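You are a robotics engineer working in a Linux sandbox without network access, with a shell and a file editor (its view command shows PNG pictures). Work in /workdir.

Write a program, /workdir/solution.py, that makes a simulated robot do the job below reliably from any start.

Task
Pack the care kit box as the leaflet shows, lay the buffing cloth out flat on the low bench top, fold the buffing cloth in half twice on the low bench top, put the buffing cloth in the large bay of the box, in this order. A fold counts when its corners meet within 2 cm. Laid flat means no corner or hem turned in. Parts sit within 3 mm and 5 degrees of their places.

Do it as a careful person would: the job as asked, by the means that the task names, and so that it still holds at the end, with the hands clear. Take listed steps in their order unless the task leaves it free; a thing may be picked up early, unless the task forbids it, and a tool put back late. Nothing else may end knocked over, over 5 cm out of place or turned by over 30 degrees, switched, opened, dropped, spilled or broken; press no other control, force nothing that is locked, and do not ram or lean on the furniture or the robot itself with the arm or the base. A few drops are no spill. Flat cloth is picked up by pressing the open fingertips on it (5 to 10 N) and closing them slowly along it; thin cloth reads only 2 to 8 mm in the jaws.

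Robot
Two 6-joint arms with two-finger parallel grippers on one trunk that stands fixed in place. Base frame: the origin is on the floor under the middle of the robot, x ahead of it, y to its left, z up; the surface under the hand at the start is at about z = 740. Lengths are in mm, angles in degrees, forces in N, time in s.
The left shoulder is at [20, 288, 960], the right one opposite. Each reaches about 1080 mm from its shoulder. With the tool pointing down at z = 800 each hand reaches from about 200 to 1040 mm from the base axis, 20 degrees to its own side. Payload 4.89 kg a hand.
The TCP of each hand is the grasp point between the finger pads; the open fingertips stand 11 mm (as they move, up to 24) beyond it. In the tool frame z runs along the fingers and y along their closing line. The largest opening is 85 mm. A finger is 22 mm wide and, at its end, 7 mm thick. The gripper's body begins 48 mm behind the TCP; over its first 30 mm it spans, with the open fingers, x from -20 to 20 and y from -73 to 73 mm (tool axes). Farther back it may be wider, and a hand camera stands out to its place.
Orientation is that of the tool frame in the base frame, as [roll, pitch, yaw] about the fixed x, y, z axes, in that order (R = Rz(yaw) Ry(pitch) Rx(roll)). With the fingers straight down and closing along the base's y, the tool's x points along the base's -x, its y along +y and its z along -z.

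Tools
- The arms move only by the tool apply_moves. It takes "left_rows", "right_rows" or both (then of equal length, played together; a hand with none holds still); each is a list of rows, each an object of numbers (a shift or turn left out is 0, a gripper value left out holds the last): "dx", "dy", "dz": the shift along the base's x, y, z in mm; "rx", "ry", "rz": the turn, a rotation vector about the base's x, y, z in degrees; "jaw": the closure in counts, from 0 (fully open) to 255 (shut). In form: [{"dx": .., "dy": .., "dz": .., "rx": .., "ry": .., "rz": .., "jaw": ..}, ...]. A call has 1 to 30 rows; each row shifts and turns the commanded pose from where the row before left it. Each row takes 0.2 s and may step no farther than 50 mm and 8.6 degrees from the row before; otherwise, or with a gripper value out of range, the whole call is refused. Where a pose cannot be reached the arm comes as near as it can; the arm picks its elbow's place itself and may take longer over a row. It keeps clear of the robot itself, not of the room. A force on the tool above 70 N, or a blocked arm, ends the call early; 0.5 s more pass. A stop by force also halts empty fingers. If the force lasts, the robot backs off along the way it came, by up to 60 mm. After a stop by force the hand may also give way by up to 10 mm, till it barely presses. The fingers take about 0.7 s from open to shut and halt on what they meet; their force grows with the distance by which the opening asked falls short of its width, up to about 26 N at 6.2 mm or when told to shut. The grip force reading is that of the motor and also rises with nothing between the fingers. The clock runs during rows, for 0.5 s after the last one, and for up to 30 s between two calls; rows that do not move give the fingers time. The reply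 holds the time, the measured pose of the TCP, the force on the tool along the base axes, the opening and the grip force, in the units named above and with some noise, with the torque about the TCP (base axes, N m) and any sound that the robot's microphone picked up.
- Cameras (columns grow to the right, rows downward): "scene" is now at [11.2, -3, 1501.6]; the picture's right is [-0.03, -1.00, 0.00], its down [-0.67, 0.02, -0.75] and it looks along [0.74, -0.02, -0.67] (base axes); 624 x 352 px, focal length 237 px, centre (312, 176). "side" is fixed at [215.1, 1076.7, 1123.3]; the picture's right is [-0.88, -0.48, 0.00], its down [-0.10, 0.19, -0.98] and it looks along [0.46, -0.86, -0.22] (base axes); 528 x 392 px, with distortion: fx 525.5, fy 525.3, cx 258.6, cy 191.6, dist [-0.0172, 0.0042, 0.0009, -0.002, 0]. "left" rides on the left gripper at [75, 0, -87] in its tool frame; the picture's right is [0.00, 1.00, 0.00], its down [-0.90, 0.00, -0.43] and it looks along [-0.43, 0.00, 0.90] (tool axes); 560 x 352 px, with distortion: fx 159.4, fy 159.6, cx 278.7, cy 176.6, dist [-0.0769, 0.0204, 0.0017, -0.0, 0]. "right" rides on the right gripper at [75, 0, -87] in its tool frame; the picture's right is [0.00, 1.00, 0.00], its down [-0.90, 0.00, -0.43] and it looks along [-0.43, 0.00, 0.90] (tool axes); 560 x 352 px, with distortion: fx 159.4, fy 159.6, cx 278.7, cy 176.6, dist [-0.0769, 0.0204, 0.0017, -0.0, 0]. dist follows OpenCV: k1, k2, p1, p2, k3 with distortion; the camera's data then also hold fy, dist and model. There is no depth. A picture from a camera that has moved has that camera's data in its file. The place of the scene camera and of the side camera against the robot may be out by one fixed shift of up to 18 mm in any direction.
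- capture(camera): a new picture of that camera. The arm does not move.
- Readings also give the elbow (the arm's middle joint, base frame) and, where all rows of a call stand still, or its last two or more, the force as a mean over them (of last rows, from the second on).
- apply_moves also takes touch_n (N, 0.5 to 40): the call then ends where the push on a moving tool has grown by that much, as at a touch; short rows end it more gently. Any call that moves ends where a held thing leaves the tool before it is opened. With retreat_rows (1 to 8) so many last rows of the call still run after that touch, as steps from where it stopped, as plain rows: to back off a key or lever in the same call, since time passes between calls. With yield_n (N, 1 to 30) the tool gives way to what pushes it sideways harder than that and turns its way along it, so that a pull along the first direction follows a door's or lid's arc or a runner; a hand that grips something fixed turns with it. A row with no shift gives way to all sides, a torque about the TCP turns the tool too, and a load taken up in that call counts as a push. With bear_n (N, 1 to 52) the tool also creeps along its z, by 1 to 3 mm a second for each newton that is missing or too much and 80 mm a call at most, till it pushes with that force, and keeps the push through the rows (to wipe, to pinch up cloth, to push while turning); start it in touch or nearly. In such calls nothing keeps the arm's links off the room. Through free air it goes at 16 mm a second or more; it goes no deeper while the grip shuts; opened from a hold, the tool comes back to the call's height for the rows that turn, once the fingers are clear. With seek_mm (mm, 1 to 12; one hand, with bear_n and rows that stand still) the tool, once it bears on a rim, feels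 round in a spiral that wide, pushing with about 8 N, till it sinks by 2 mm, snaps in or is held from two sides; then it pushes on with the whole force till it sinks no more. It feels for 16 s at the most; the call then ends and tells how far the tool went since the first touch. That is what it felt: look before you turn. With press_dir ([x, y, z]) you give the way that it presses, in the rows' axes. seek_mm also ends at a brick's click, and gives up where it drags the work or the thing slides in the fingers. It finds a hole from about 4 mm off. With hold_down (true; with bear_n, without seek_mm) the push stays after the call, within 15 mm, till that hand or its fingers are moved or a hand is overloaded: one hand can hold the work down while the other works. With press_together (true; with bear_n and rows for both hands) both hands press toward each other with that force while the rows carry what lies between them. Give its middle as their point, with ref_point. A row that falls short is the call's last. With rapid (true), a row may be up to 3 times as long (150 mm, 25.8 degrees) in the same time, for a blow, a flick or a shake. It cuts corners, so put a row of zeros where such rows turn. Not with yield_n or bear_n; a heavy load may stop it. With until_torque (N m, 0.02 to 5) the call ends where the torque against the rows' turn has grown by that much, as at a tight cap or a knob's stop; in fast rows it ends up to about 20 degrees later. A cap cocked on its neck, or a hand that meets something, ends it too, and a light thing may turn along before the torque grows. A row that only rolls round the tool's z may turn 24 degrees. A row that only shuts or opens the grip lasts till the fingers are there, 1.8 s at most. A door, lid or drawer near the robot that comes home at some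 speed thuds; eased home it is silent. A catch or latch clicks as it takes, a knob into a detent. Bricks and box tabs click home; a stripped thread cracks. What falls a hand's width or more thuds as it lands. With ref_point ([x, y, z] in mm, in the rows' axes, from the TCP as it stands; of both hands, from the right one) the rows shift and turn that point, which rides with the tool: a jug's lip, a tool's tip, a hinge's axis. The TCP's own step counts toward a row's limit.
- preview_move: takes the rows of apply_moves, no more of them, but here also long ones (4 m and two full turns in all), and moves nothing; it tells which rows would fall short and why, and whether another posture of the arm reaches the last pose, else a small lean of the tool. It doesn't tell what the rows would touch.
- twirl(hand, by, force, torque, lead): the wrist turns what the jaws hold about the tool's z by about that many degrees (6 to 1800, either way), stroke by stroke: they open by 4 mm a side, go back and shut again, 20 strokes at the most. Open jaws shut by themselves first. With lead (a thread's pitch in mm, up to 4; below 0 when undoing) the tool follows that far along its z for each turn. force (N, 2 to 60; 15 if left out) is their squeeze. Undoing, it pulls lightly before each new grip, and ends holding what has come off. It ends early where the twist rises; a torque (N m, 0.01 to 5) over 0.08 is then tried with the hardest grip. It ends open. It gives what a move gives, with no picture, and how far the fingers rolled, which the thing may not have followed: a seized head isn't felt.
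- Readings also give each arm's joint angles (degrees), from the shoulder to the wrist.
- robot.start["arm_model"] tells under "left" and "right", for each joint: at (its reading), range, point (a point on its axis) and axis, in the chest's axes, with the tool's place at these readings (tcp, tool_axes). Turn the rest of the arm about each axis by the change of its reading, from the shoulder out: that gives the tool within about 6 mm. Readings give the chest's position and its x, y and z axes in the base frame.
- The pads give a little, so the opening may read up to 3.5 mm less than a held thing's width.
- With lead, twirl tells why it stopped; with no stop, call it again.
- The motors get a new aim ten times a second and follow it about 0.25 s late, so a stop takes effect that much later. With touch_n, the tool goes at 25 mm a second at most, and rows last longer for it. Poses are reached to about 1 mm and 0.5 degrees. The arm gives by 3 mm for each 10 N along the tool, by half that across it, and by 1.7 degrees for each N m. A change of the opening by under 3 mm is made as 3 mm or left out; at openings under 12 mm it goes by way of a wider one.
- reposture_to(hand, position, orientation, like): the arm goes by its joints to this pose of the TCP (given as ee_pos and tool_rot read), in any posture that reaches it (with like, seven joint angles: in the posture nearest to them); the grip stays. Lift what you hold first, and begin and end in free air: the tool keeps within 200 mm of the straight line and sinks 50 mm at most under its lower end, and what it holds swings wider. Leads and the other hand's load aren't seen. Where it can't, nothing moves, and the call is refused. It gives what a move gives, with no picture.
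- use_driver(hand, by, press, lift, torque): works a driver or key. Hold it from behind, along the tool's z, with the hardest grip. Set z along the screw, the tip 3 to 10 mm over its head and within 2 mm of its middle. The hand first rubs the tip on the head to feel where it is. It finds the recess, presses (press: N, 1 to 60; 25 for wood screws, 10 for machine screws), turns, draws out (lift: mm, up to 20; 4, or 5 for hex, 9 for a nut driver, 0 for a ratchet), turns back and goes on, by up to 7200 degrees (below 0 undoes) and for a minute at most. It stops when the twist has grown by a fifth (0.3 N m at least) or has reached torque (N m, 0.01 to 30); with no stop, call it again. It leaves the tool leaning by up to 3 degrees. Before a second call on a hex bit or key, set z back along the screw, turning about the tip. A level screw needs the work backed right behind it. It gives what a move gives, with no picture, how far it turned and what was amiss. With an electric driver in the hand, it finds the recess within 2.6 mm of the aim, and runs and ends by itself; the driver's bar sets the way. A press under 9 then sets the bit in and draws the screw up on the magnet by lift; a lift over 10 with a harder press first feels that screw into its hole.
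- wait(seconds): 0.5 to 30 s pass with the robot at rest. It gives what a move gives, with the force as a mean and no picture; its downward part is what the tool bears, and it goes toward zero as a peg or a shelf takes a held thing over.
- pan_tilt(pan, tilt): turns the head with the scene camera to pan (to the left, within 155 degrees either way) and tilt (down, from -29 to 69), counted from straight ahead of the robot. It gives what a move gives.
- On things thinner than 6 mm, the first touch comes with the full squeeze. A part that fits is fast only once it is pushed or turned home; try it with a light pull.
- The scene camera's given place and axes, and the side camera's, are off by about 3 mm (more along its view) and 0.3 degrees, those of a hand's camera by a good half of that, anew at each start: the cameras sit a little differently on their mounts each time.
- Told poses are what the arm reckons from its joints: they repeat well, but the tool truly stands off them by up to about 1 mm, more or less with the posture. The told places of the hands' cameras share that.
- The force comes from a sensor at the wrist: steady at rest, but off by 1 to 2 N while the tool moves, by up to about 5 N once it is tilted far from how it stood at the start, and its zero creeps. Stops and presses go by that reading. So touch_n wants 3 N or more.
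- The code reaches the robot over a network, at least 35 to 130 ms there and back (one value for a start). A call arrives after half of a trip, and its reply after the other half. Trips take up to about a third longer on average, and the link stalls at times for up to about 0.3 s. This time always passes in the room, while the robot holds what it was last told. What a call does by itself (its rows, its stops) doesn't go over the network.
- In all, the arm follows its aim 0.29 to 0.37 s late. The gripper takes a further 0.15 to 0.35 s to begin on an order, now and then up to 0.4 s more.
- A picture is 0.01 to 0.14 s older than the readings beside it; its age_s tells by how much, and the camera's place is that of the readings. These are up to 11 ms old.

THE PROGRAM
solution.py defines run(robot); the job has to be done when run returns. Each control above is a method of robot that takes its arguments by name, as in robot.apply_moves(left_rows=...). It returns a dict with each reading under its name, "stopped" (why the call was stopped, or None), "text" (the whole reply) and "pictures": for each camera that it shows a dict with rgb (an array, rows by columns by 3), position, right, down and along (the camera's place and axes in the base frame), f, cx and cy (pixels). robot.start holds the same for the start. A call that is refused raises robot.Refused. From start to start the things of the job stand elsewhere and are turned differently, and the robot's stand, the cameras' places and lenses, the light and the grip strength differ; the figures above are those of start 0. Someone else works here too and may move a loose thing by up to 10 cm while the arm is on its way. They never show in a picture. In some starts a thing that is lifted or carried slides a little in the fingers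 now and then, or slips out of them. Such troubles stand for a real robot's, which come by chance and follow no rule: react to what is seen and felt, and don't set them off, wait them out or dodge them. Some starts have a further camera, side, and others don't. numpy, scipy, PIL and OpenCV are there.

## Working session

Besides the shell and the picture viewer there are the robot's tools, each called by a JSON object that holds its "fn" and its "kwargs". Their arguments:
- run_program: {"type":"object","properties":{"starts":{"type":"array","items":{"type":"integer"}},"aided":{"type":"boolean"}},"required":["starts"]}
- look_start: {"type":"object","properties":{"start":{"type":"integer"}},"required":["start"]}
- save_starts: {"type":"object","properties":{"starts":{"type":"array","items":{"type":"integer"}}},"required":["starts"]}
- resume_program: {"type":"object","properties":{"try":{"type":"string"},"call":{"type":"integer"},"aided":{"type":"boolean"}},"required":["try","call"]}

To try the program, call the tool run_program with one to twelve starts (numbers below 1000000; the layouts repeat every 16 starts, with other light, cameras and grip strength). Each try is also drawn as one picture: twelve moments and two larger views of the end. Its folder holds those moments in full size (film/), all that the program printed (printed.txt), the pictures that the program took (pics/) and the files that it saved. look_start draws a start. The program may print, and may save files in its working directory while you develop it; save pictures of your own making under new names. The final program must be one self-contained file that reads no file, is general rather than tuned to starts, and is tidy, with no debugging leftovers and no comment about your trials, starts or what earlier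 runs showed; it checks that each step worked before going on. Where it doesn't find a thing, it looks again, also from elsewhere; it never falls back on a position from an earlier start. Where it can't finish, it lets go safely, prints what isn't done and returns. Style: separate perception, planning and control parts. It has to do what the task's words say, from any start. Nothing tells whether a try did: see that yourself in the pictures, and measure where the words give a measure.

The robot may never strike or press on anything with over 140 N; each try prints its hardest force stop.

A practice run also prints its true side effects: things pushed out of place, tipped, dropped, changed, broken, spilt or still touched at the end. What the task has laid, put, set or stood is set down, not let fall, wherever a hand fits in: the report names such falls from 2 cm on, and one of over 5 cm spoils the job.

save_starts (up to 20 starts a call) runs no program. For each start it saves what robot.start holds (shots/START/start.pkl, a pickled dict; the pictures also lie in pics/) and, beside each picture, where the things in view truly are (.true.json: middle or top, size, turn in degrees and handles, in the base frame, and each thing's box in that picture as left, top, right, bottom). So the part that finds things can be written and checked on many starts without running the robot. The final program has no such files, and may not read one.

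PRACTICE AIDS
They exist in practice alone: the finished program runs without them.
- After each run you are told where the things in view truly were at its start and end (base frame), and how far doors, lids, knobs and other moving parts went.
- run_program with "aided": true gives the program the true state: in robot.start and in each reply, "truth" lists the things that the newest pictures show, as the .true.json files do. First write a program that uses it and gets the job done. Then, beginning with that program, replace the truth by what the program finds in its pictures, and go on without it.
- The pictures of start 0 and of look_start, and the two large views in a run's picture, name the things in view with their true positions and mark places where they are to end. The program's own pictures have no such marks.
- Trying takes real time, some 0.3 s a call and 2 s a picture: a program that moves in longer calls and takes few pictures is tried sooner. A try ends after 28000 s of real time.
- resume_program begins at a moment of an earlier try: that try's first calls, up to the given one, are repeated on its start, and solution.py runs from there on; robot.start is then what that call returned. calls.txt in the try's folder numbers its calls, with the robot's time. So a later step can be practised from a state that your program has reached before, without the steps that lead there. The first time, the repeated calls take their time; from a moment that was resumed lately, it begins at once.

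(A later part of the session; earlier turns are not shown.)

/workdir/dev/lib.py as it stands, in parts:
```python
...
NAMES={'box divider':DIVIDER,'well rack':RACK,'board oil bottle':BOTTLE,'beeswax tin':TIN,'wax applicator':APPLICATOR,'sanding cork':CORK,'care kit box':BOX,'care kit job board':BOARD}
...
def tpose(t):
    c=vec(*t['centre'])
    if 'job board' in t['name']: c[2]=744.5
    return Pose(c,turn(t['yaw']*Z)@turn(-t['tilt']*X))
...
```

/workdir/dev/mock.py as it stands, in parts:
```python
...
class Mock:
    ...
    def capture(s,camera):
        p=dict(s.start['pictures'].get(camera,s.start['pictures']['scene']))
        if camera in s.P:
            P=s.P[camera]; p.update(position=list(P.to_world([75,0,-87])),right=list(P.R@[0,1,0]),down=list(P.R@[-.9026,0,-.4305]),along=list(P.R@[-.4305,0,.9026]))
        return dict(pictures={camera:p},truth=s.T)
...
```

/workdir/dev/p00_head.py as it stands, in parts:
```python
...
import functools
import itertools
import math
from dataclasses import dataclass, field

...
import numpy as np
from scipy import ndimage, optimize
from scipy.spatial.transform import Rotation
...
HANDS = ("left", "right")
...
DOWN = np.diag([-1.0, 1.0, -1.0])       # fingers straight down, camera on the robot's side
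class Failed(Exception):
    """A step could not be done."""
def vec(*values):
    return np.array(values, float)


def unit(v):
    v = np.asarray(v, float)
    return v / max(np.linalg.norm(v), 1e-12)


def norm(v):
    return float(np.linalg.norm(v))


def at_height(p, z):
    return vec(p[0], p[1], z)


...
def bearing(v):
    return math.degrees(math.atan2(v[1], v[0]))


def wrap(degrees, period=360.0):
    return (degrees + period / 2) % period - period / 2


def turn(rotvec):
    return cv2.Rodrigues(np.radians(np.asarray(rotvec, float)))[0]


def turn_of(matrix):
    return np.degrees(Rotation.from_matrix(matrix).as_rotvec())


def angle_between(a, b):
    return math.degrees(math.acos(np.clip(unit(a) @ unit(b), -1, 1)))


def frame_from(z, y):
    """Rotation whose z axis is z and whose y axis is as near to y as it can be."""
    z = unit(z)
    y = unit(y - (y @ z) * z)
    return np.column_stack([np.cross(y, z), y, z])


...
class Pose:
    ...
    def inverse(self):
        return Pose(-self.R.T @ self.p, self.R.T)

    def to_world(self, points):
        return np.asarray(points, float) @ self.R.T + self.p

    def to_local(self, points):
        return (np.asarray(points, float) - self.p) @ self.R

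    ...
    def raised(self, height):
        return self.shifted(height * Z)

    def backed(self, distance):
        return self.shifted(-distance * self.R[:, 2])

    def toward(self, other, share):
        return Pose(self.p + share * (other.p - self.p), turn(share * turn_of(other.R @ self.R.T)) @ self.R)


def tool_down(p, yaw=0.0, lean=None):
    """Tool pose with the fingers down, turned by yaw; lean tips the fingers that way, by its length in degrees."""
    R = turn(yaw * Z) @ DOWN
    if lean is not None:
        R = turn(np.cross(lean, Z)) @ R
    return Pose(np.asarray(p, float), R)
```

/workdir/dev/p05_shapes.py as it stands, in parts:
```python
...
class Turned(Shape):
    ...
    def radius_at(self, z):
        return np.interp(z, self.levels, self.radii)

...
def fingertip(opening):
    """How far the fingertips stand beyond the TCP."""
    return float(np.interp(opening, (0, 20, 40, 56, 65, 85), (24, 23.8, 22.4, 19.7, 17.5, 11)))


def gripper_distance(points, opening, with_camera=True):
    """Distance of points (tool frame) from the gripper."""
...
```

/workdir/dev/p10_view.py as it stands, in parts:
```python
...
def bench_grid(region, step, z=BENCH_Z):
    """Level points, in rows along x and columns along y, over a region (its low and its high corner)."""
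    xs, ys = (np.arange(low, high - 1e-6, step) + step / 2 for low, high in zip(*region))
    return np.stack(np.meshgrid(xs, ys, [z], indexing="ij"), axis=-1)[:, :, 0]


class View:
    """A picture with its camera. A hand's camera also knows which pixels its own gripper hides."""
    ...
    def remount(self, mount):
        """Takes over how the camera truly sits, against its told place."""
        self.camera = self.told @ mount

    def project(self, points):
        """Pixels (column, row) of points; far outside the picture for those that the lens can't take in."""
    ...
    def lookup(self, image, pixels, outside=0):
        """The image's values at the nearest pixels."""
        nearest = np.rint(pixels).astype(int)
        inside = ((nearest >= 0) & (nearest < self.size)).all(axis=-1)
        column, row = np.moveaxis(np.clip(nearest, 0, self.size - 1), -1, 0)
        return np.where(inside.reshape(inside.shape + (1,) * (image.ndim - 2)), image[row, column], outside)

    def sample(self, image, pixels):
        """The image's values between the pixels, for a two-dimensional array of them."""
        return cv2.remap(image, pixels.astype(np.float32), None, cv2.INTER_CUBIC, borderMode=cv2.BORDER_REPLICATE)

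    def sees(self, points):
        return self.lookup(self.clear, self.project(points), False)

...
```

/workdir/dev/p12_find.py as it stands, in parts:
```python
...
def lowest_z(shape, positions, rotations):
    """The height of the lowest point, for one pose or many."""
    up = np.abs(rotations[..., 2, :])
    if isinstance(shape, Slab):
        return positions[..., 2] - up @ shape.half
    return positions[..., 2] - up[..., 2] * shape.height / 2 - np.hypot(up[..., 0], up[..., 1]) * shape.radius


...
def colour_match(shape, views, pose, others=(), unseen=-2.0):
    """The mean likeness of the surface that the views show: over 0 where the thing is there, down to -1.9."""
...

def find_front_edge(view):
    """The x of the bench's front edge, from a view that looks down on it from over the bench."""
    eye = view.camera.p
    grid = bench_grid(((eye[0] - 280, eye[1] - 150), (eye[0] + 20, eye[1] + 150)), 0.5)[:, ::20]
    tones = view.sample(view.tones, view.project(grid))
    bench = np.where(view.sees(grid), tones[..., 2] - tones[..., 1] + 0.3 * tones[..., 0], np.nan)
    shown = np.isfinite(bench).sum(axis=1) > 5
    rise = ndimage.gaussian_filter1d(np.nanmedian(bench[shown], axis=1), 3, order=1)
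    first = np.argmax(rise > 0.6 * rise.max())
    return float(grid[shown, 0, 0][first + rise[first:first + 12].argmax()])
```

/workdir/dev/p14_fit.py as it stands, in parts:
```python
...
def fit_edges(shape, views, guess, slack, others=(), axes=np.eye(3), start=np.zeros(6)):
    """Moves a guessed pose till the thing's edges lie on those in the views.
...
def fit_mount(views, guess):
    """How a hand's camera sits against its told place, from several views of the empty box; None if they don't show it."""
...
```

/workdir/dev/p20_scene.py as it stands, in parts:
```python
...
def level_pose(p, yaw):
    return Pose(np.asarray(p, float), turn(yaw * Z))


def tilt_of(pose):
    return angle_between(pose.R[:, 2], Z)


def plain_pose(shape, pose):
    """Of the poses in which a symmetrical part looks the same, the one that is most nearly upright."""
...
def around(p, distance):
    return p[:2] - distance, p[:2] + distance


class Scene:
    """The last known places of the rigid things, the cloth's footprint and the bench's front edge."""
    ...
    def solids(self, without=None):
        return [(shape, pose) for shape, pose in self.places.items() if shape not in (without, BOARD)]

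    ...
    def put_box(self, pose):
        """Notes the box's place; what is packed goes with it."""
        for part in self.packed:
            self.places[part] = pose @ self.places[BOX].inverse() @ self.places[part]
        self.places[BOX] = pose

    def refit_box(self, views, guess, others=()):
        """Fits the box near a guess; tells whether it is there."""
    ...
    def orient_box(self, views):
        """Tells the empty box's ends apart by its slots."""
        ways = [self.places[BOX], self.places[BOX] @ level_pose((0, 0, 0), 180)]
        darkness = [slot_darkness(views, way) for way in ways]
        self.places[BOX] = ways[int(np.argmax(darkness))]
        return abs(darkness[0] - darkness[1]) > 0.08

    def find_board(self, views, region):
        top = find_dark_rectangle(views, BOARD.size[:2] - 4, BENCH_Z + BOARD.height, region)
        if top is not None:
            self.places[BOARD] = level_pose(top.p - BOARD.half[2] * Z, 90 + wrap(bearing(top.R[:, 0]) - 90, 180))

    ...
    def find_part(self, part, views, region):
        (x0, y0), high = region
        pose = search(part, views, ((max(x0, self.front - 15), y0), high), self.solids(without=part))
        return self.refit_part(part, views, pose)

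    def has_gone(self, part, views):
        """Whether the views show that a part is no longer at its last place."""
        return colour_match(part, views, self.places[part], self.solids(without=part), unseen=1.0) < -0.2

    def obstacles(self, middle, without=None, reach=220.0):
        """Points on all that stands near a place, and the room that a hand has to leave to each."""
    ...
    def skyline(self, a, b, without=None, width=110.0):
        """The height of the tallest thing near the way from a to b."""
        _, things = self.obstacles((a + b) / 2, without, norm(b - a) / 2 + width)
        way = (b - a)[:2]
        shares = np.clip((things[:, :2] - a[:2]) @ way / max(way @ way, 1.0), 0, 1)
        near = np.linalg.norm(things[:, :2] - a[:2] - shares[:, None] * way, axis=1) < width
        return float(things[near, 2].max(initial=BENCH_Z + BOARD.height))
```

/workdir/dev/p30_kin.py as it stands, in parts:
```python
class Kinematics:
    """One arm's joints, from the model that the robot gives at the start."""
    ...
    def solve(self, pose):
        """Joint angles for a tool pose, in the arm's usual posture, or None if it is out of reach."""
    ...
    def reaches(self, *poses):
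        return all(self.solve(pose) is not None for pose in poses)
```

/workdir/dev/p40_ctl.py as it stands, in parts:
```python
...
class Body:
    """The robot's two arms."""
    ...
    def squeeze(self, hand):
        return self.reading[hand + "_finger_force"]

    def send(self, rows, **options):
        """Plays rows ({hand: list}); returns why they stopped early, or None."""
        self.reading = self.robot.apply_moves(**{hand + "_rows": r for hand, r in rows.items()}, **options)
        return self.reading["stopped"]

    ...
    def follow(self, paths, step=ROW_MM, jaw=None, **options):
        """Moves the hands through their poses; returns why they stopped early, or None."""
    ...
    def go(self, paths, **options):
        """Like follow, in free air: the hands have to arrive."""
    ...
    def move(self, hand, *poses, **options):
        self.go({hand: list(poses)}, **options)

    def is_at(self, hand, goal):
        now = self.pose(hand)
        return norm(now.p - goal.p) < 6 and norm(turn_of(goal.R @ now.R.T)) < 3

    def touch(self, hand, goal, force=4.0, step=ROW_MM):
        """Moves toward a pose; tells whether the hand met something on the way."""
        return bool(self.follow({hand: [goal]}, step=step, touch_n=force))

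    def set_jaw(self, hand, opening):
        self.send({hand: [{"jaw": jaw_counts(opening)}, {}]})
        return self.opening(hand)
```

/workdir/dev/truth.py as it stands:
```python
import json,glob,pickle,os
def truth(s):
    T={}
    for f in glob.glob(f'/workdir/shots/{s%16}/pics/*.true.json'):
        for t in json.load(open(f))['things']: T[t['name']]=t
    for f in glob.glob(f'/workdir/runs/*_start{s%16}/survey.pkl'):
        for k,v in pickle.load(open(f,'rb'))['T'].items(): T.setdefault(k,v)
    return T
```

```bash
cd /workdir; cat > dev/p32_plan.py <<'E'


# ======================================================================================
# Planning: where to look from, how to hold a part and where to set it down
# ======================================================================================
CLEAR_Z = 880.0         # a TCP this high passes over everything on the bench
APPROACH = 30.0         # the last stretch to and from a part runs along the fingers


def viewpoint(arm, now, eye, target, yaws=range(-180, 180, 30)):
    """A reachable tool pose that puts the hand's camera near eye, with target in the clear part of its picture."""
    outward, options = unit(at_height(eye - arm.base, 0)), []
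    for drawn_in, lean, yaw in itertools.product((0, 25, 50, 90, 140), (0, 10, 20, 30), yaws):
        R, place = tool_down(eye, yaw, lean * outward).R, eye - drawn_in * outward
        p = place - R @ CAMERA
        p[2] = max(p[2], min(eye[2] + CAMERA[2], CLEAR_Z))
        x, y, z = (target - p) @ R - CAMERA
        ahead, aside = math.degrees(math.atan2(-x, z)), math.degrees(math.atan2(y, z))
        cost = drawn_in / 15 + lean / 10 + ((ahead - 3) / 14) ** 2 + (aside / 45) ** 2
        options.append((cost + norm(turn_of(R @ now.R.T)) / 70 + abs(yaw) / 200, Pose(p, R)))
    for _, pose in sorted(options, key=lambda option: option[0]):
        if arm.reaches(pose):
            return pose
    raise Failed("a place can't be looked at")


@dataclass(eq=False)
class Hold:
    """A way to hold a part."""
    tool: Pose          # in the part's frame
    width: float
    cost: float


def hold_at(point, pointing, closing, width, cost, inset=6.0):
    """The hold that has a point of the part between the pads, inset short of the fingertips."""
    R = frame_from(vec(*pointing), closing)
    return Hold(Pose(vec(*point) - (fingertip(width) - inset) * R[:, 2], R), width, cost)


def slanted(degrees):
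    return math.sin(math.radians(degrees)), 0, -math.cos(math.radians(degrees))


GRIP_LEVELS = {BOTTLE: (46, 54), TIN: (32,), APPLICATOR: (43,), CORK: (39, 45)}     # above the foot, from above
UPEND_LEVELS = {BOTTLE: (46, 36), TIN: (22,), APPLICATOR: (44,), CORK: (30, 38, 24)}


def round_holds(part, slants, levels):
    """Holds across a round part, the fingers slanting from its axis."""
    holds = []
    for (number, slant), (rank, level) in itertools.product(enumerate(slants), enumerate(levels)):
        z = level - part.height / 2
        radius = float(part.radius_at(z))
        insets = (6.0,) if abs(slant) < 45 else (radius - 3, radius - 7, radius - 9)
        holds += [hold_at((0, 0, z), slanted(slant), Y, 2 * radius, 0.3 * (number + rank + i), inset) for i, inset in enumerate(insets)]
    return holds


def top_holds(part, exact):
    """Holds on a standing part that leave its foot free; exact keeps to those that are good for fitting it in."""
    if part in WELLS:
        return round_holds(part, (0, 12, -12, 24, -24) if exact else (0, 12, -12, 24, -24, 36, -36), GRIP_LEVELS[part])
    offsets = (0, 14, -14) if exact else (0, 14, -14, 36, -36) + ((80, -80) if part is DIVIDER else ())
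    slants = (0,) if exact else (0, 12, -12, 24, -24)
    depths = (18, 12, 8) if part is DIVIDER else (14, 9)
    return [hold_at((offset, 0, part.half[2] - depth + 6), slanted(slant), side * Y, part.size[1], abs(offset) / 30 + 0.4 * rank)
            for offset in offsets for slant in slants for rank, depth in enumerate(depths) for side in (1, -1)]


def flat_holds(part):
    """Holds near one end of a slab that lies on its side, across its height."""
    return [hold_at((offset, part.half[1] * up - up * depth, 0), (0, -up, 0), side * Z, part.height, abs(abs(offset) - 62) / 30 + 0.5 * rank, 0)
            for offset in (62, -62, 80, -80, 40, -40) for rank, depth in enumerate((7.5, 6, 4.5)) for up in (1, -1) for side in (1, -1)]


def alike(part, pose):
    """The poses in which a part, turned about its z, fills the same room."""
    step = 10 if part in WELLS else 180 if part is DIVIDER else 360
    return [pose @ level_pose((0, 0, 0), spin) for spin in range(0, 360, step)]


def way_in(tool, height):
    """From over a place down to the tool pose there."""
    near = tool.backed(APPROACH)
    return [Pose(at_height(near.p, max(height, near.p[2])), tool.R), near, tool]


class Surroundings:
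    """What a hand has to keep off near one place."""

    def __init__(self, scene, middle, part):
        self.ground, self.things = scene.obstacles(middle, without=part)

    def room(self, tool, opening, more=()):
        """The least gap between the gripper and a thing, or -1 if it comes too near the ground."""
        gaps = []
        for points in (self.ground, np.concatenate([self.things, *more])):
            local = tool.to_local(points)
            local = local[(local[:, 2] < 36) & (np.abs(local[:, 1]) < 85) & (local[:, 0] > -55) & (local[:, 0] < 110)]
            gaps.append(gripper_distance(local, opening).min(initial=12.0))
        return float(gaps[1]) if gaps[0] > 0.8 else -1.0

    def is_open(self, tool, opening, own):
        """Whether the open gripper gets to a tool pose past everything, the part's own surface included."""
        near = tool.backed(APPROACH)
        poses = [tool.backed(d) for d in (0, 10, 20, 30)] + [near.raised(h) for h in (20, 40, 70)]
        return all(self.room(pose, opening, [own]) > 1.5 for pose in poses)


def awkwardness(tool):
    return angle_between(tool.R[:, 2], -Z) / 25 + abs(bearing(-tool.R[:, 0])) / 180


@dataclass
class Pick:
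    hold: Hold
    tool: Pose
    opening: float
    goal: Pose = None       # where the part is to go


def picks(arm, scene, part, holds):
    """The reachable and free ways to take a part in one of these holds, the best first."""
    pose = scene.places[part]
    near, own = Surroundings(scene, pose.p, part), pose.to_world(part.skin)
    stances = alike(part, pose) if part in WELLS else [pose]
    options = [(hold.cost + awkwardness(tool), hold, tool) for hold in holds for tool in (s @ hold.tool for s in stances) if tool.R[2, 2] < -0.4]
    queue = [(cost, number, hold, tool, None) for number, (cost, hold, tool) in enumerate(options)]
    heapq.heapify(queue)
    while queue:
        cost, number, hold, tool, opening = heapq.heappop(queue)
        if opening is None:
            if near.room(tool, hold.width) > 1.5 and arm.reaches(*way_in(tool, CLEAR_Z)):
                for spare in (20, 13, 8):
                    gap = min(near.room(tool, hold.width + spare), spare / 2)
                    if gap > 1.5:
                        heapq.heappush(queue, (cost + 12 / min(gap, 9), number + spare / 100, hold, tool, hold.width + spare))
        elif near.is_open(tool, opening, own):
            yield Pick(hold, tool, opening)


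def placing(arm, scene, part, hold, goals, lifted=0.0):
    """The best of the goals (or a pose alike) to which the hand can bring a part in this hold, or None."""
    for goal in goals:
        near = Surroundings(scene, goal.p, part)
        stances = [s for s in alike(part, goal) if (s @ hold.tool).R[2, 2] < -0.3]
        for stance in sorted(stances, key=lambda s: placing_cost(s @ hold.tool, lifted)):
            tool = (stance @ hold.tool).raised(lifted)
            if near.room(tool, hold.width + 10) > 1.0 and arm.reaches(tool.raised(100), *way_in(tool, CLEAR_Z)):
                return stance
    return None


def placing_cost(tool, into_rack):
    """Over the rack the fingers close across it, so that the camera looks along its wells."""
    return awkwardness(tool) + (3 * abs(tool.R[1, 1]) if into_rack else 0)


def free_spots(scene, part, rotations):
    """Poses with these rotations in which a part has room around it on the bare bench, the handiest first."""
    handy = vec(scene.front + 70, -110, BENCH_Z)
    ground, things = scene.obstacles(handy, without=part, reach=450)
    taken = spatial.cKDTree(np.concatenate([ground[ground[:, 2] > BENCH_Z + 1], things])[:, :2])
    options = []
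    for R in rotations:
        outline = part.skin[::25] @ R.T
        for spot in bench_grid(((scene.front + 30, -520), (scene.front + 290, 60)), 20).reshape(-1, 3):
            gap = min(taken.query((spot + outline)[:, :2])[0].min(), spot[0] + outline[:, 0].min() - scene.front + 15)
            if gap > 25:
                options.append((norm(spot - handy) + 4 * max(60 - gap, 0), Pose(spot - lowest_z(part, np.zeros(3), R) * Z, R)))
    return [pose for _, pose in sorted(options, key=lambda option: option[0])[:8]]


def standing_spots(scene, part):
    return free_spots(scene, part, [np.eye(3)] if part in WELLS else [turn(yaw * Z) for yaw in (90, 45, 135, 0)])


def plan_move(arm, scene, part, may_fit):
    """The next thing to do with a part, as ("fit" | "set" | "hand over", Pick): fit it in if it stands level,
    else stand it up in a free spot, else lay it there in a way from which it can be stood up."""
    tilt, plans = tilt_of(scene.places[part]), []
    if may_fit and tilt < 3.5:
        plans.append(("fit", top_holds(part, True), lambda: [scene.seat(part)], 8.0))
    if tilt < 50:
        plans.append(("set", top_holds(part, False), lambda: standing_spots(scene, part), 0.0))
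    elif part in WELLS:
        lying = [turn(yaw * Z) @ turn(90 * Y) for yaw in (0, 180)]
        plans.append(("set", round_holds(part, (-60, -68), UPEND_LEVELS[part]), lambda: standing_spots(scene, part), 0.0))
        plans.append(("set", round_holds(part, (90, -90, 75, -75, 105, -105, 120, 60), UPEND_LEVELS[part]), lambda: free_spots(scene, part, lying), 0.0))
    else:
        plans.append(("hand over", flat_holds(part), None, 0.0))
    for kind, holds, find_goals, lifted in plans:
        goals, tried = find_goals and find_goals(), {}
        for pick in picks(arm, scene, part, holds):
            if kind == "hand over":
                return kind, pick
            if pick.hold not in tried:
                tried[pick.hold] = placing(arm, scene, part, pick.hold, goals, lifted)
            pick.goal = tried[pick.hold]
            if pick.goal is not None:
                return kind, pick
    raise Failed(f"there is no way to take hold of the {part.name}")


def plan_handover(scene, part, hold):
    """The part's pose in the air between the hands, and the left hand's hold on it. The hands meet in a V."""
    right = tool_down((scene.front + 130, -110, 845), 0, 45 * Y)
    pose = right @ hold.tool.inverse()
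    top = 1 if pose.R[1, 2] > 0 else -1
    offset = -math.copysign(min(120 - abs(hold.tool.p[0]), 60), hold.tool.p[0])
    closing = pose.R.T @ tool_down(pose.p, 0, -45 * Y).R[:, 1]
    return pose, hold_at((offset, 0, top * (part.half[2] - 10)), (0, 0, -top), closing, part.size[1], 0)


def plan_box_drag(arm, scene, goal):
    """Tool poses that take the box by a wall and slide it to the goal, turning it where the bench is free."""
    box = scene.places[BOX]
    yaw, swing = bearing(box.R[:, 0]), wrap(bearing(goal.R[:, 0]) - bearing(box.R[:, 0]))
    path = [box]
    if abs(swing) > 12:
        spot = vec(scene.front + 170, 270, box.p[2])
        path += [level_pose(spot, yaw + share * swing) for share in np.linspace(0, 1, 2 + int(abs(swing) / 25))]
    path.append(goal)
    wall, depth = (BOX.half[:2] + vec(*BOX.bay) / 2) / 2, BOX.half[2] + 4
    grips = [((side * wall[0], 0, depth), yaw) for side in (1, -1) for yaw in (90, -90)]
    grips += [((0, side * wall[1], depth), yaw) for side in ((-1,) if scene.packed else (-1, 1)) for yaw in (0, 180)]
    options = []
    for point, yaw in grips:
        tools = [pose @ tool_down(point, yaw) for pose in path]
        joints = [arm.solve(tool) for tool in [tools[0].raised(70), *tools, tools[-1].raised(70)]]
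        if all(j is not None for j in joints) and np.abs(np.diff([j[5] for j in joints])).max() < 90:
            pull = unit(path[1].p - box.p) @ unit(at_height(tools[0].p - box.p, 0))
            options.append((max(abs(j[5]) for j in joints) / 180 - pull, tools))
    if not options:
        raise Failed("the box can't be reached")
    return min(options, key=lambda option: option[0])[1]
E
cat > dev/p42_eyes.py <<'E'


# ======================================================================================
# Control: looking
# ======================================================================================
LOOK_Z = CLEAR_Z - CAMERA[2]
PARKED = {"left": tool_down((470, 470, 980)), "right": tool_down((470, -540, 980))}


class Eyes:
    """Takes the hands' cameras where they are needed and keeps the scene up to date."""

    def __init__(self, body, scene):
        self.body, self.scene = body, scene
        self.mounts = {hand: None for hand in HANDS}

    def view(self, hand):
        picture = self.body.robot.capture(camera=hand)["pictures"][hand]
        return View(picture, self.mounts[hand], self.body.pose(hand), self.body.opening(hand))

    def travel(self, hand, goal, **options):
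        """Takes an empty hand up, over everything and to a pose that is clear of everything."""
        now = self.body.pose(hand)
        rise = [now.raised(CLEAR_Z - now.p[2])] if now.p[2] < CLEAR_Z - 5 else []
        self.body.move(hand, *rise, goal, **options)

    def park(self, hand):
        if not self.body.is_at(hand, PARKED[hand]):
            self.travel(hand, PARKED[hand])

    def look(self, hand, eye, target, **options):
        self.travel(hand, viewpoint(self.body.arms[hand], self.body.pose(hand), vec(*eye), vec(*target), **options), jaw=85)
        return self.view(hand)

    def calibrate(self, hand):
        """Finds how the hand's camera sits by looking at the empty box with the wrist turned several ways."""
        middle, views = self.scene.places[BOX].p, []
        for shift, yaws in ((-50, (-60, -75, -90)), (0, (0, 15, -15)), (60, (0, 15, -15)), (0, (90, 75, 105))):
            views.append(self.look(hand, at_height(middle + shift * Y, LOOK_Z), middle, yaws=yaws))
        if not self.scene.find_box(views[1:3], around(middle, 130)):
            return False
        self.mounts[hand] = fit_mount(views, level_pose(at_height(self.scene.places[BOX].p, middle[2]), bearing(self.scene.places[BOX].R[:, 0])))
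        if self.mounts[hand] is None:
            return False
        for view in views:
            view.remount(self.mounts[hand])
        self.scene.front = find_front_edge(views)
        return self.scene.refit_box(views, self.scene.places[BOX]) and self.scene.orient_box(views)

    def find_box(self, hand):
        """Looks for the box at its last place, then all over the hand's side of the bench."""
        if BOX in self.scene.places:
            box = self.scene.places[BOX]
            view = self.look(hand, at_height(box.p, LOOK_Z + 50), box.p)
            if self.scene.refit_box([view], box) or self.scene.find_box([view], around(box.p, 130)):
                return
        views = []
        for x, y in ((780, 130), (740, 0), (740, 300), (860, 130)):
            views.append(self.look(hand, (x, y, 1080), (x + 30, y, BENCH_Z)))
            if len(views) > 1 and self.scene.find_box(views, ((640, -150), (1050, 420))):
                return
        raise Failed("the box wasn't found")

    def survey(self, parts):
        """Finds the job board, the cloth and these parts, looking over more of the bench for those that are missing."""
        front, views, missing = self.scene.front, [], list(parts)
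        for part in parts:
            self.scene.places.pop(part, None)
        for rows, region in (((-130, -380, -620), ((front, -800), (front + 500, -230))), ((80, -250, -500), ((front, -820), (front + 520, 260)))):
            stops = [(front + 110, y, 20) for y in rows] + [(front + 250, y, 90) for y in rows[:0:-1]]
            views += [self.look("right", (x, y, 1030), (x + ahead, y, BENCH_Z)) for x, y, ahead in stops]
            self.scene.find_board(views, ((front + 100, -720), (front + 330, -330)))
            self.scene.cloth = cloth_footprint(views, front)
            missing = [part for part in sorted(missing, key=lambda part: -len(part.skin)) if not self.scene.find_part(part, views, region)]
            if not missing:
                return
        if parts[0] in missing:
            raise Failed(f"the {parts[0].name} wasn't found")

    def inspect(self, part):
        """Looks at a part from two sides; tells whether it is near its last place. Its neighbours are checked too."""
        pose = self.scene.places[part]
        lengthwise = pose.R[:, 2] if part in WELLS else pose.R[:, 0]
        across = unit(np.cross(Z, lengthwise)) if abs(lengthwise[2]) < 0.8 else Y
        spread = 120 if part is TIN and tilt_of(pose) < 50 else 70
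        eyes = [at_height(pose.p + side * spread * across, LOOK_Z) for side in (1, -1)]
        eyes.sort(key=lambda eye: norm(eye - self.body.pose("right").to_world(CAMERA)))
        views = [self.look("right", eye, pose.p) for eye in eyes]
        for other in PARTS:
            if other is not part and other in self.scene.places and other not in self.scene.packed and self.scene.has_gone(other, views):
                self.scene.find_part(other, views, around(self.scene.places[other].p, 130))
        return views if self.scene.find_part(part, views, around(pose.p, 130)) else None

    def locate(self, part):
        """Close views of a part, whose place in the scene is then exact."""
        for _ in range(3):
            if part in self.scene.places:
                last = self.scene.places[part].p
                views = self.inspect(part)
                if views and norm(self.scene.places[part].p - last) < 30:
                    return views
                if views:
                    continue
            self.survey([part] + [other for other in PARTS if other is not part and other not in self.scene.packed])
        raise Failed(f"the {part.name} wasn't found")
E
cat > dev/p44_pack.py <<'E'


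# ======================================================================================
# Control: packing the rigid parts
# ======================================================================================
class Packer:
    """The left hand slides the box; the right one fetches the parts and fits them in."""

    def __init__(self, body, eyes, scene):
        self.body, self.eyes, self.scene = body, eyes, scene

    def slide_box(self, y):
        """Slides the box to this y near the front edge, its small bay toward the robot."""
        goal = level_pose((self.scene.front + 160, y, BENCH_Z + BOX.half[2]), 90)
        for _ in range(5):
            self.eyes.find_box("left")
            box = self.scene.places[BOX]
            if norm(box.p - goal.p) < 15 and abs(wrap(bearing(box.R[:, 0]) - 90)) < 4:
                return
            tools = plan_box_drag(self.body.arms["left"], self.scene, goal)
            self.eyes.travel("left", way_in(tools[0], CLEAR_Z - 40)[0], jaw=36)
            self.body.move("left", tools[0].raised(25))
            if not self.body.touch("left", tools[0], 8) and 6 < self.body.set_jaw("left", 0) < 12:
                if not self.body.follow({"left": tools[1:]}, step=22):
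                    self.scene.put_box(goal)
            self.body.set_jaw("left", 36)
            self.body.follow({"left": [self.body.pose("left").raised(70)]})
        raise Failed("the box could not be moved to its working place")

    def pack(self, part):
        may_fit, trouble = True, None
        for _ in range(9):
            try:
                views = self.eyes.locate(part)
                kind, pick = plan_move(self.body.arms["right"], self.scene, part, may_fit)
                held = self.take(part, pick, views)
                may_fit = True
                if kind == "hand over":
                    self.set_down("left", part, *self.hand_over(part, pick.hold, held))
                    self.eyes.park("left")
                elif kind == "set":
                    self.set_down("right", part, held, pick.goal)
                elif not self.fit_in(part, held, pick.goal):
                    self.put_aside("right", part, held)
                elif self.is_seated(part):
                    self.scene.packed.append(part)
                    return
                else:
                    may_fit = False
            except Failed as failure:
                trouble = failure
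                for hand in HANDS:
                    self.body.let_go(hand)
                self.eyes.park("left")
        raise Failed(f"the {part.name} is not in its place ({trouble})")

    def take(self, part, pick, views):
        """Grips a part, after a last look from over it; returns its pose in the tool frame."""
        planned = self.scene.places[part]
        above, near, _ = way_in(pick.tool, CLEAR_Z)
        self.eyes.travel("right", above, jaw=pick.opening)
        self.body.move("right", near.raised(min(35, above.p[2] - near.p[2])))
        view = self.eyes.view("right")
        if any(self.scene.has_gone(p, [view]) for p in PARTS if p in self.scene.places and norm(self.scene.places[p].p - planned.p) < 120):
            raise Failed(f"the {part.name} or a neighbour has moved")
        pose = fit_edges(part, views + [view], planned, (2, 2, 2, 3, 3, 3), self.scene.solids(without=part)).pose
        tool = pose @ planned.inverse() @ pick.tool
        self.body.move("right", tool.backed(APPROACH))
        if self.body.touch("right", tool, 6) and norm(self.body.pose("right").p - tool.p) > 3:
            self.body.follow({"right": [tool.backed(APPROACH)]})
            raise Failed(f"the hand met something at the {part.name}")
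        if not -3.6 < self.body.set_jaw("right", 0) - pick.hold.width < 2.5:
            raise Failed(f"the {part.name} is not in the fingers")
        held = self.body.pose("right").inverse() @ pose
        return Pose(held.p + pick.hold.tool.inverse().p * Y - held.p * Y, held.R)

    def carry(self, hand, part, held, goal):
        """Carries a part, low over the things on the bench, till it hangs in this pose."""
        now, tool = self.body.pose(hand), goal @ held.inverse()
        top = self.scene.skyline(now.p, tool.p, without=part)
        hang = max(now.toward(tool, share).p[2] - lowest_z(part, *astuple(now.toward(tool, share) @ held)) for share in (0, 0.5, 1))
        height = top + 15 + max(hang, 30)
        rise, over = (Pose(at_height(pose.p, max(height, pose.p[2])), pose.R) for pose in (now, tool))
        self.body.move(hand, now.raised(min(15, rise.p[2] - now.p[2])), step=15)
        self.body.move(hand, rise, over, tool, step=35)
        if self.body.opening(hand) < 2:
            raise Failed(f"the {part.name} slipped from the fingers")

    def in_hand(self, hand, part, held, view):
        """The part's pose in the tool frame as the view shows it."""
        tool, others = self.body.pose(hand), self.scene.solids(without=part)
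        steady = fit_edges(part, [view], tool @ held, (1, 0.5, 0.5, 0.3, 0.4, 0.3), (), tool.R)
        slid = best_fit(part, [view], tool @ held, (4, 0.5, 5, 0.3, 6, 0.3), (), tool.R)
        return tool.inverse() @ (slid if slid.count > 1.2 * steady.count + 2 else steady).pose

    def set_down(self, hand, part, held, goal):
        self.carry(hand, part, held, goal.raised(25))
        held = self.in_hand(hand, part, held, self.eyes.view(hand))
        tool = goal @ held.inverse()
        self.body.move(hand, tool.raised(8))
        self.body.touch(hand, tool.raised(-8), 4)
        self.scene.places[part] = self.body.pose(hand) @ held
        self.release(hand)

    def put_aside(self, hand, part, held):
        hold = Hold(held.inverse(), self.body.opening(hand), 0)
        goal = placing(self.body.arms[hand], self.scene, part, hold, standing_spots(self.scene, part))
        if goal is None:
            raise Failed(f"there is no room for the {part.name}")
        self.set_down(hand, part, held, goal)

    def release(self, hand):
        self.body.set_jaw(hand, self.body.opening(hand) + 11)
        self.body.move(hand, *way_in(self.body.pose(hand), CLEAR_Z)[1::-1])

    def hand_over(self, part, hold, held):
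        """Passes a slab from the right hand to the left; returns its pose in that hand, and where to stand it."""
        pose, taking = plan_handover(self.scene, part, hold)
        self.carry("right", part, held, pose)
        tool = self.body.pose("right") @ held @ taking.tool
        self.eyes.travel("left", tool.backed(80), jaw=taking.width + 30)
        self.body.move("left", tool.backed(30))
        if self.body.touch("left", tool, 8) or not self.body.is_at("left", tool) or abs(self.body.set_jaw("left", 0) - taking.width) > 3.6:
            raise Failed(f"the left hand missed the {part.name}")
        self.body.set_jaw("right", hold.width + 20)
        self.body.move("right", self.body.pose("right").backed(70))
        self.eyes.park("right")
        if taking.tool.R[2, 2] > 0:
            taking = Hold(Pose(np.zeros(3), turn(180 * X)) @ taking.tool, taking.width, 0)
        goal = placing(self.body.arms["left"], self.scene, part, taking, standing_spots(self.scene, part))
        if goal is None:
            raise Failed(f"there is no room for the {part.name}")
        return taking.tool.inverse(), goal

    def sight_seat(self, part, held):
        """From one picture: the part's pose in the hand, and its seat."""
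        view = self.eyes.view("right")
        held = self.in_hand("right", part, held, view)
        hanging = [(part, self.body.pose("right") @ held)]
        box = self.scene.places[BOX]
        if not (self.scene.refit_box([view], box, hanging) or self.scene.find_box([view], around(box.p, 130), hanging)):
            raise Failed("the box is out of sight")
        if part in WELLS:
            others = hanging + self.scene.solids(without=RACK)
            self.scene.places[RACK] = fit_edges(RACK, [view], self.scene.places[RACK], (1, 1, 1, 0.2, 0.2, 0.5), others).pose
        return held, self.scene.seat(part)

    def fit_in(self, part, held, goal):
        """Lowers a part into its seat and lets go; tells whether it went in. If not, it is still in the hand."""
        depth = RACK.depth if part in WELLS else BOX.depth
        stance = self.scene.seat(part).inverse() @ goal
        self.scene.places.pop(part)
        self.carry("right", part, held, goal.raised(depth + 22))
        for _ in range(6):
            hanging = self.body.pose("right") @ held
            held, seat = self.sight_seat(part, held)
            tool = seat @ stance @ held.inverse()
            if angle_between(tool.R[:, 2], (seat @ stance @ hanging.inverse() @ self.body.pose("right")).R[:, 2]) > 6:
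                return False
            if norm((tool.raised(depth + 5).p - self.body.pose("right").p)) > 3:
                self.body.move("right", *([Pose(at_height(tool.p, self.body.pose("right").p[2]), tool.R)]), tool.raised(depth + 5), step=20)
                continue
            self.body.settle("right", tool.raised(depth + 3))
            if self.lower(part, tool, depth):
                self.scene.places[part] = seat
                self.release("right")
                return True
            self.body.move("right", Pose(at_height(self.body.pose("right").p, tool.p[2] + depth + 5), tool.R), step=10)
        return False

    def lower(self, part, tool, depth):
        """From just over the seat down to where the part is let go; tells whether it got there."""
        tips = min(tool.to_world([(x, 0, fingertip(self.body.opening("right"))) for x in (-11, 11)])[:, 2])
        top = BENCH_Z + BOX.height - BOX.depth + (RACK.height if part in WELLS else BOX.depth)
        short = 0.0 if part is DIVIDER else max(top + 2 - tips, 0)
        above = lambda: self.body.pose("right").p[2] - tool.p[2]
        if self.body.touch("right", tool.raised(depth - 6), 3, step=3):
            if part not in WELLS:
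                return False
            self.body.send({"right": [{}, {}]}, bear_n=7, seek_mm=3, press_dir=[0, 0, -1])
            if above() > depth - 3:
                return False
        if above() > short + 1:
            now = self.body.pose("right")
            self.body.touch("right", Pose(at_height(now.p, tool.p[2] + short), now.R), 10)
        return above() < short + 4

    def is_seated(self, part):
        view = self.eyes.view("right")
        seat = self.scene.seat(part)
        fit = fit_edges(part, [view], seat, (1, 1, 4, 2, 2, 2), self.scene.solids(without=part))
        self.scene.places[part] = fit.pose
        return fit.support > 0.5 and norm(fit.pose.p - seat.p) < 3 and tilt_of(fit.pose) < 3
E
python3 - <<'E'
f='/workdir/dev/p40_ctl.py'; s=open(f).read()
s=s.replace('''    def touch(self''','''    def settle(self, hand, goal):
        """Brings a hand as exactly to a pose as it will go."""
        for _ in range(4):
            now = self.pose(hand)
            if norm(now.p - goal.p) < 0.18 and norm(turn_of(goal.R @ now.R.T)) < 0.1:
                return
            self.follow({hand: [goal]}, step=5)

    def touch(self''')
s+='''
    def let_go(self, hand):
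        """Lowers whatever the hand holds till it rests, opens the fingers and draws back."""
        now = self.pose(hand)
        if self.squeeze(hand) > 3 and self.opening(hand) > 0.5:
            self.touch(hand, Pose(at_height(now.p, BENCH_Z), now.R), 4)
        self.set_jaw(hand, min(self.opening(hand) + 12, 85))
        if self.pose(hand).p[2] < CLEAR_Z:
            self.follow({hand: way_in(self.pose(hand), CLEAR_Z)[1::-1]})
'''
open(f,'w').write(s)
f='/workdir/dev/p00_head.py'; s=open(f).read()
s=s.replace("import itertools\n","import heapq\nimport itertools\n").replace("from dataclasses import dataclass, field","from dataclasses import astuple, dataclass").replace("from scipy import ndimage, optimize","from scipy import ndimage, optimize, spatial")
open(f,'w').write(s)
f='/workdir/dev/p12_find.py'; s=open(f).read()
a=s.index('def find_front_edge')
s=s[:a]+'''def find_front_edge(views):
    """The x of the bench's front edge, from views that look down on it from over the bench."""
    eye = np.mean([view.camera.p for view in views], axis=0)
    grid, profiles = bench_grid(((eye[0] - 380, eye[1] - 200), (eye[0], eye[1] + 200)), 0.5)[:, ::16], []
    for view in views:
        tones = view.sample(view.tones, view.project(grid))
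        rise = ndimage.gaussian_filter1d(tones[..., 2] - tones[..., 1], 3, axis=0, order=1)
        profiles.append(np.where(ndimage.binary_erosion(view.sees(grid), np.ones((21, 1))), rise, np.nan))
    profiles = np.concatenate(profiles, axis=1)
    shown = np.isfinite(profiles).sum(axis=1) > 15
    return float(grid[shown, 0, 0][np.nanpercentile(profiles[shown], 25, axis=1).argmax()])
'''
open(f,'w').write(s)
E
cat > dev/p16_cloth.py <<'E'


# ======================================================================================
# Perception: the cloth
# ======================================================================================
def greenness(view):
    return -view.tones[..., 1] - 0.5 * view.tones[..., 2]


def cloth_footprint(views, front):
    """Points of the bench that the cloth covers in all the views that show them."""
    grid = bench_grid(((front, -620), (front + 520, 260)), 6)
    seen, green = np.zeros((2, *grid.shape[:2]), int)
    for view in views:
        shown = view.sees(grid + 5 * Z)
        seen += shown
        green += shown & (view.lookup(greenness(view), view.project(grid + 5 * Z)) > 0.22)
    return grid[ndimage.binary_opening((seen > 0) & (green >= 0.7 * seen), np.ones((3, 3)))]
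E
cat > dev/p90_run.py <<'E'


# ======================================================================================
# The job
# ======================================================================================
def get_ready(eyes, packer, scene):
    """Brings the box within the right hand's reach, calibrates both hands' cameras on it and finds the parts."""
    eyes.park("right")
    for hand in HANDS:
        for _ in range(3):
            eyes.find_box(hand)
            if eyes.calibrate(hand):
                break
        else:
            raise Failed("the box can't be made out")
        if hand == "left":
            packer.slide_box(90)
            eyes.park("left")
    eyes.survey(PARTS)


def run(robot):
    body, scene = Body(robot), Scene()
    eyes = Eyes(body, scene)
    packer = Packer(body, eyes, scene)
    try:
        get_ready(eyes, packer, scene)
        for part in PARTS:
            packer.pack(part)
    except (Failed, robot.Refused) as failure:
        print("Not done:", failure)
    for hand in HANDS:
        body.let_go(hand)
E
cat > dev/x_dbg.py <<'E'
# ---- development logging (not in the final program)
import time, pickle, traceback
LOG=open('log.txt','w'); CTX={'truth':{}, 'n':0, 'views':[]}
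def log(*a): print(*a,file=LOG,flush=True)
def rr(v,n=1): return '['+' '.join('%.*f'%(n,x) for x in v)+']'
def ps(P): return rr(P.p)+' yaw %.2f tilt %.1f'%(bearing(P.R[:,0]),tilt_of(P))
TN={'divider':'box divider','rack':'well rack','bottle':'board oil bottle','tin':'beeswax tin','applicator':'wax applicator','cork':'sanding cork','box':'care kit box'}
def tr(shape):
    t=CTX['truth'].get(TN.get(shape.name)); return 'TRUE %s y%d t%d'%(rr(t['centre'],0),t['yaw'],t['tilt']) if t else ''
class Spy:
    def __init__(s,r): s.r=r; s.start=r.start; s.Refused=r.Refused
    def __getattr__(s,k):
        f=getattr(s.r,k)
        def g(**o):
            L=f(**o); CTX['n']+=1
            for t in L.get('truth') or []: CTX['truth'][t['name']]=t
            if k=='apply_moves':
                H=[h for h in HANDS if h+'_rows' in o]; oo={a:b for a,b in o.items() if 'rows' not in a}
                log('   .',CTX['n'],L['time_s'],*['%s%s o%.1f/%.0f F%s'%(h[0],rr(L[h+'_ee_pos']),L[h+'_opening'],L[h+'_finger_force'],rr(L.get(h+'_mean force',L[h+'_ft_force']))) +(' T'+rr(L[h+'_ft_torque'],2) if L['stopped'] else '') for h in H],oo or '',(L['stopped'] or '')[:70],*[l[:100] for l in L['text'].split('\n') if 'sound' in l or 'first touch' in l or 'short' in l])
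            return L
        return g
def spy(owner,name,say=None):
    f=getattr(owner,name) if not isinstance(owner,dict) else owner[name]
    def g(*a,**k):
        t0=time.process_time()
        try: r=f(*a,**k)
        except Failed as e: log('!!',name,'FAILED',e); raise
        log(name,say(r,*a,**k) if say else '','(%.1fs)'%(time.process_time()-t0)); return r
    if isinstance(owner,dict): owner[name]=g
    else: setattr(owner,name,g)
_view=Eyes.view
def view(self,hand):
    pic=self.body.robot.capture(camera=hand)['pictures'][hand]; v=View(pic,self.mounts[hand],self.body.pose(hand),self.body.opening(hand)); v.n=CTX['n']
    pickle.dump(dict(n=v.n,pic=pic,hand=hand,mount=self.mounts[hand] and astuple(self.mounts[hand]),tool=astuple(self.body.pose(hand)),opening=self.body.opening(hand),truth=dict(CTX['truth']),front=self.scene.front,places={s.name:astuple(p) for s,p in self.scene.places.items()},packed=[p.name for p in self.scene.packed]),open('views.pkl','ab')); log('   view',v.n,hand,rr(v.camera.p,0)); return v
Eyes.view=view
_best=best_fit
def best_fit(shape,views,*a,**k):
    f=_best(shape,views,*a,**k); CTX['fit']='sup %.2f/%d'%(f.support,f.count); return f
spy(Eyes,'calibrate',lambda r,s,h:'%s %s %s front %s'%(h,r,s.mounts[h] and rr(s.mounts[h].p)+rr(turn_of(s.mounts[h].R),2),s.scene.front))
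spy(Scene,'refit_box',lambda r,s,V,*a,**k:'%s %s %s %s'%(r,CTX['fit'],ps(s.places[BOX]) if r else '',tr(BOX)))
spy(Scene,'refit_part',lambda r,s,p,V,g:'%s %s %s %s %s'%(p.name,[v.n for v in V],CTX['fit'],ps(s.places[p])+' col %.2f'%colour_match(p,V,s.places[p],s.solids(p)) if r else 'NO '+ps(g),tr(p)))
spy(globals(),'plan_move',lambda r,a,s,p,m:'%s %s tool %s z%s x%s open %.0f hold %s goal %s'%(p.name,r[0],rr(r[1].tool.p),rr(r[1].tool.R[:,2],2),rr(r[1].tool.R[:,0],2),r[1].opening,rr(r[1].hold.tool.p),r[1].goal and ps(r[1].goal)))
hs=lambda P:rr(P.p,2)+rr(turn_of(P.R@DOWN if abs(P.R[0,0]+1)<1 else P.R@np.diag([1.,-1,-1])),2)
spy(Packer,'take',lambda r,*a:hs(r)); spy(Packer,'in_hand',lambda r,s,h,p,held,v:hs(r)+' '+CTX['fit'])
spy(Packer,'sight_seat',lambda r,*a:ps(r[1])); spy(Packer,'lower',lambda r,s,p,tool,d:'%s off %s'%(r,rr(s.body.pose('right').p-tool.p,2)))
spy(Packer,'is_seated',lambda r,s,p:'%s %s %s %s'%(p.name,r,ps(s.scene.places[p]),tr(p))); spy(Packer,'pack',lambda r,s,p:p.name+' DONE t=%.0f'%s.body.reading['time_s']); spy(Packer,'set_down'); spy(Packer,'hand_over'); spy(Packer,'fit_in',lambda r,*a:r); spy(Eyes,'locate'); spy(Packer,'slide_box')
_run=run
def run(robot):
    try: _run(Spy(robot))
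    except Exception: log(traceback.format_exc()); print('CRASH',traceback.format_exc().strip().split('\n')[-1])
E
cat > dev/t_plan.py <<'E'
exec(open('/workdir/dev/lib.py').read())
import time
rr=lambda v,n=0:'['+' '.join('%.*f'%(n,x) for x in v)+']'
for s in map(int,sys.argv[1:]):
    T=truth(s); st=pickle.load(open(f'/workdir/shots/{s}/start.pkl','rb')); A={h:Kinematics(st,h) for h in HANDS}; sc=Scene(); sc.front=660 if s==15 else 610
    for k,t in T.items():
        if k in NAMES: sc.places[NAMES[k]]=plain_pose(NAMES[k],tpose(t))
    b=sc.places[BOARD]; sc.places[BOARD]=level_pose(b.p,90+wrap(bearing(b.R[:,0])-90,180))
    c=np.array(T['buffing cloth']['own_corners'],float); sc.cloth=np.array([at_height(a+(b-a)*u,740)+d*Y for a in c for b in c for u in np.linspace(0,1,12) for d in(-30,0,20)])
    goal=level_pose((sc.front+160,90,756),90)
    try: plan_box_drag(A['left'],sc,goal)
    except Failed as e: print('BOX',e)
    sc.places[BOX]=goal; out=[]
    for p in PARTS:
        for i in range(4):
            t0=time.time()
            try: kind,k=plan_move(A['right'],sc,p,True)
            except Failed as e: out.append('%s FAIL'%p.name); break
            out.append('%s:%s l%.0f o%.0f%s%s'%(p.name[:4],kind,angle_between(k.tool.R[:,2],-Z),k.opening-k.hold.width,rr(k.goal.p[:2]) if kind=='set' else '',' %.0fs'%(time.time()-t0) if time.time()-t0>2 else ''))
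            if kind=='fit': break
            if kind=='hand over':
                P,tk=plan_handover(sc,p,k.hold); ok=A['right'].reaches(P@k.hold.tool),A['left'].reaches(P@tk.tool,(P@tk.tool).backed(80))
                if tk.tool.R[2,2]>0: tk=Hold(Pose(np.zeros(3),turn(180*X))@tk.tool,tk.width,0)
                k.goal=placing(A['left'],sc,p,tk,standing_spots(sc,p)); out.append('%s %s'%(ok,k.goal and rr(k.goal.p)))
            sc.places[p]=plain_pose(p,k.goal)
        sc.places[p]=sc.seat(p); sc.packed.append(p)
    print(s,' | '.join(out))
E
python3 dev/t_plan.py 0 1 2 3 4 5 6 7 > /tmp/a.txt 2>&1 & python3 dev/t_plan.py 8 9 10 11 12 13 14 15 > /tmp/b.txt 2>&1; wait; cat /tmp/a.txt /tmp/b.txt
```

```text
0 divi:fit l0 o20 | rack:fit l0 o20 | bott:fit l12 o20 | tin:fit l0 o20 | appl:set l27 o20[670 -110] | appl:fit l0 o20 | cork:fit l0 o20
1 divi:fit l0 o20 | rack:fit l0 o20 | bott:fit l0 o20 | tin:set l22 o20[690 -110] | tin:fit l0 o20 | appl:fit l0 o20 | cork:set l22 o20[670 -110] | cork:fit l0 o20
2 divi:hand over l12 o20 | (True, True) [650 -170 753] | divi:fit l0 o20 | rack:set l5 o20[650 -150] | rack:fit l0 o20 | bott:set l22 o20[670 -110] | bott:fit l0 o20 | tin:fit l0 o20 | appl:fit l0 o20 | cork:fit l0 o20
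3 divi:fit l0 o20 | rack:fit l0 o13 | bott:fit l0 o20 | tin:fit l0 o20 | appl:fit l0 o20 | cork:set l22 o20[670 -110] | cork:fit l0 o20
4 divi:hand over l12 o20 | (True, True) [670 -170 753] | divi:fit l0 o20 | rack:fit l0 o20 | bott:fit l0 o20 | tin:set l23 o20[690 -110] | tin:fit l0 o20 | appl:fit l0 o20 | cork:fit l0 o20
5 divi:fit l0 o20 | rack:fit l0 o20 | bott:fit l0 o20 | tin:set l12 o20[690 -110] | tin:fit l0 o20 | appl:fit l0 o20 | cork:fit l0 o20
6 divi:set l24 o8[710 -130] | divi:fit l0 o20 | rack:fit l0 o20 | bott:fit l0 o20 | tin:fit l0 o20 | appl:set l27 o20[670 -110] | appl:fit l0 o20 | cork:fit l0 o20
Traceback (most recent call last):
  File "/workdir/dev/t_plan.py", line 8, in <module>
    b=sc.places[BOARD]; sc.places[BOARD]=level_pose(b.p,90+wrap(bearing(b.R[:,0])-90,180))
      ~~~~~~~~~^^^^^^^
KeyError: <__main__.Slab object at 0x7fd26949c8a0>
8 divi:fit l0 o20 | rack:fit l0 o20 | bott:fit l0 o20 | tin:set l22 o20[690 -110] | tin:fit l0 o20 | appl:fit l0 o20 | cork:fit l0 o20
9 divi:set l0 o13[670 -170] | divi:fit l0 o20 | rack:fit l0 o8 | bott:fit l0 o20 | tin:fit l0 o20 | appl:fit l0 o20 | cork:fit l0 o20
10 divi:fit l0 o20 | rack:fit l0 o20 | bott:fit l0 o20 | tin:set l10 o20[690 -110] | tin:fit l0 o20 | appl:fit l0 o20 | cork:set l15 o20[690 -110] | cork:set l22 o20[670 -110] | cork:fit l0 o20
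11 divi:hand over l1 o20 | (True, True) [750 -90 753] | divi:fit l0 o20 | rack:fit l0 o13 | bott:set l24 o8[690 -110] | bott:fit l0 o20 | tin:fit l0 o20 | appl:set l27 o20[670 -110] | appl:fit l0 o20 | cork:set l15 o20[690 -110] | cork:set l22 o20[670 -110] | cork:fit l0 o20
12 divi:set l4 o20[670 -170] | divi:fit l0 o20 | rack:fit l0 o20 | bott:fit l0 o20 | tin:fit l0 o20 | appl:fit l0 o20 | cork:fit l0 o20
13 divi:fit l0 o20 | rack:fit l0 o20 | bott:fit l0 o20 | tin:fit l0 o20 | appl:set l27 o20[670 -110] | appl:fit l0 o20 | cork:fit l0 o20
Traceback (most recent call last):
  File "/workdir/dev/t_plan.py", line 8, in <module>
    b=sc.places[BOARD]; sc.places[BOARD]=level_pose(b.p,90+wrap(bearing(b.R[:,0])-90,180))
      ~~~~~~~~~^^^^^^^
KeyError: <__main__.Slab object at 0x7f26f88288a0>
```

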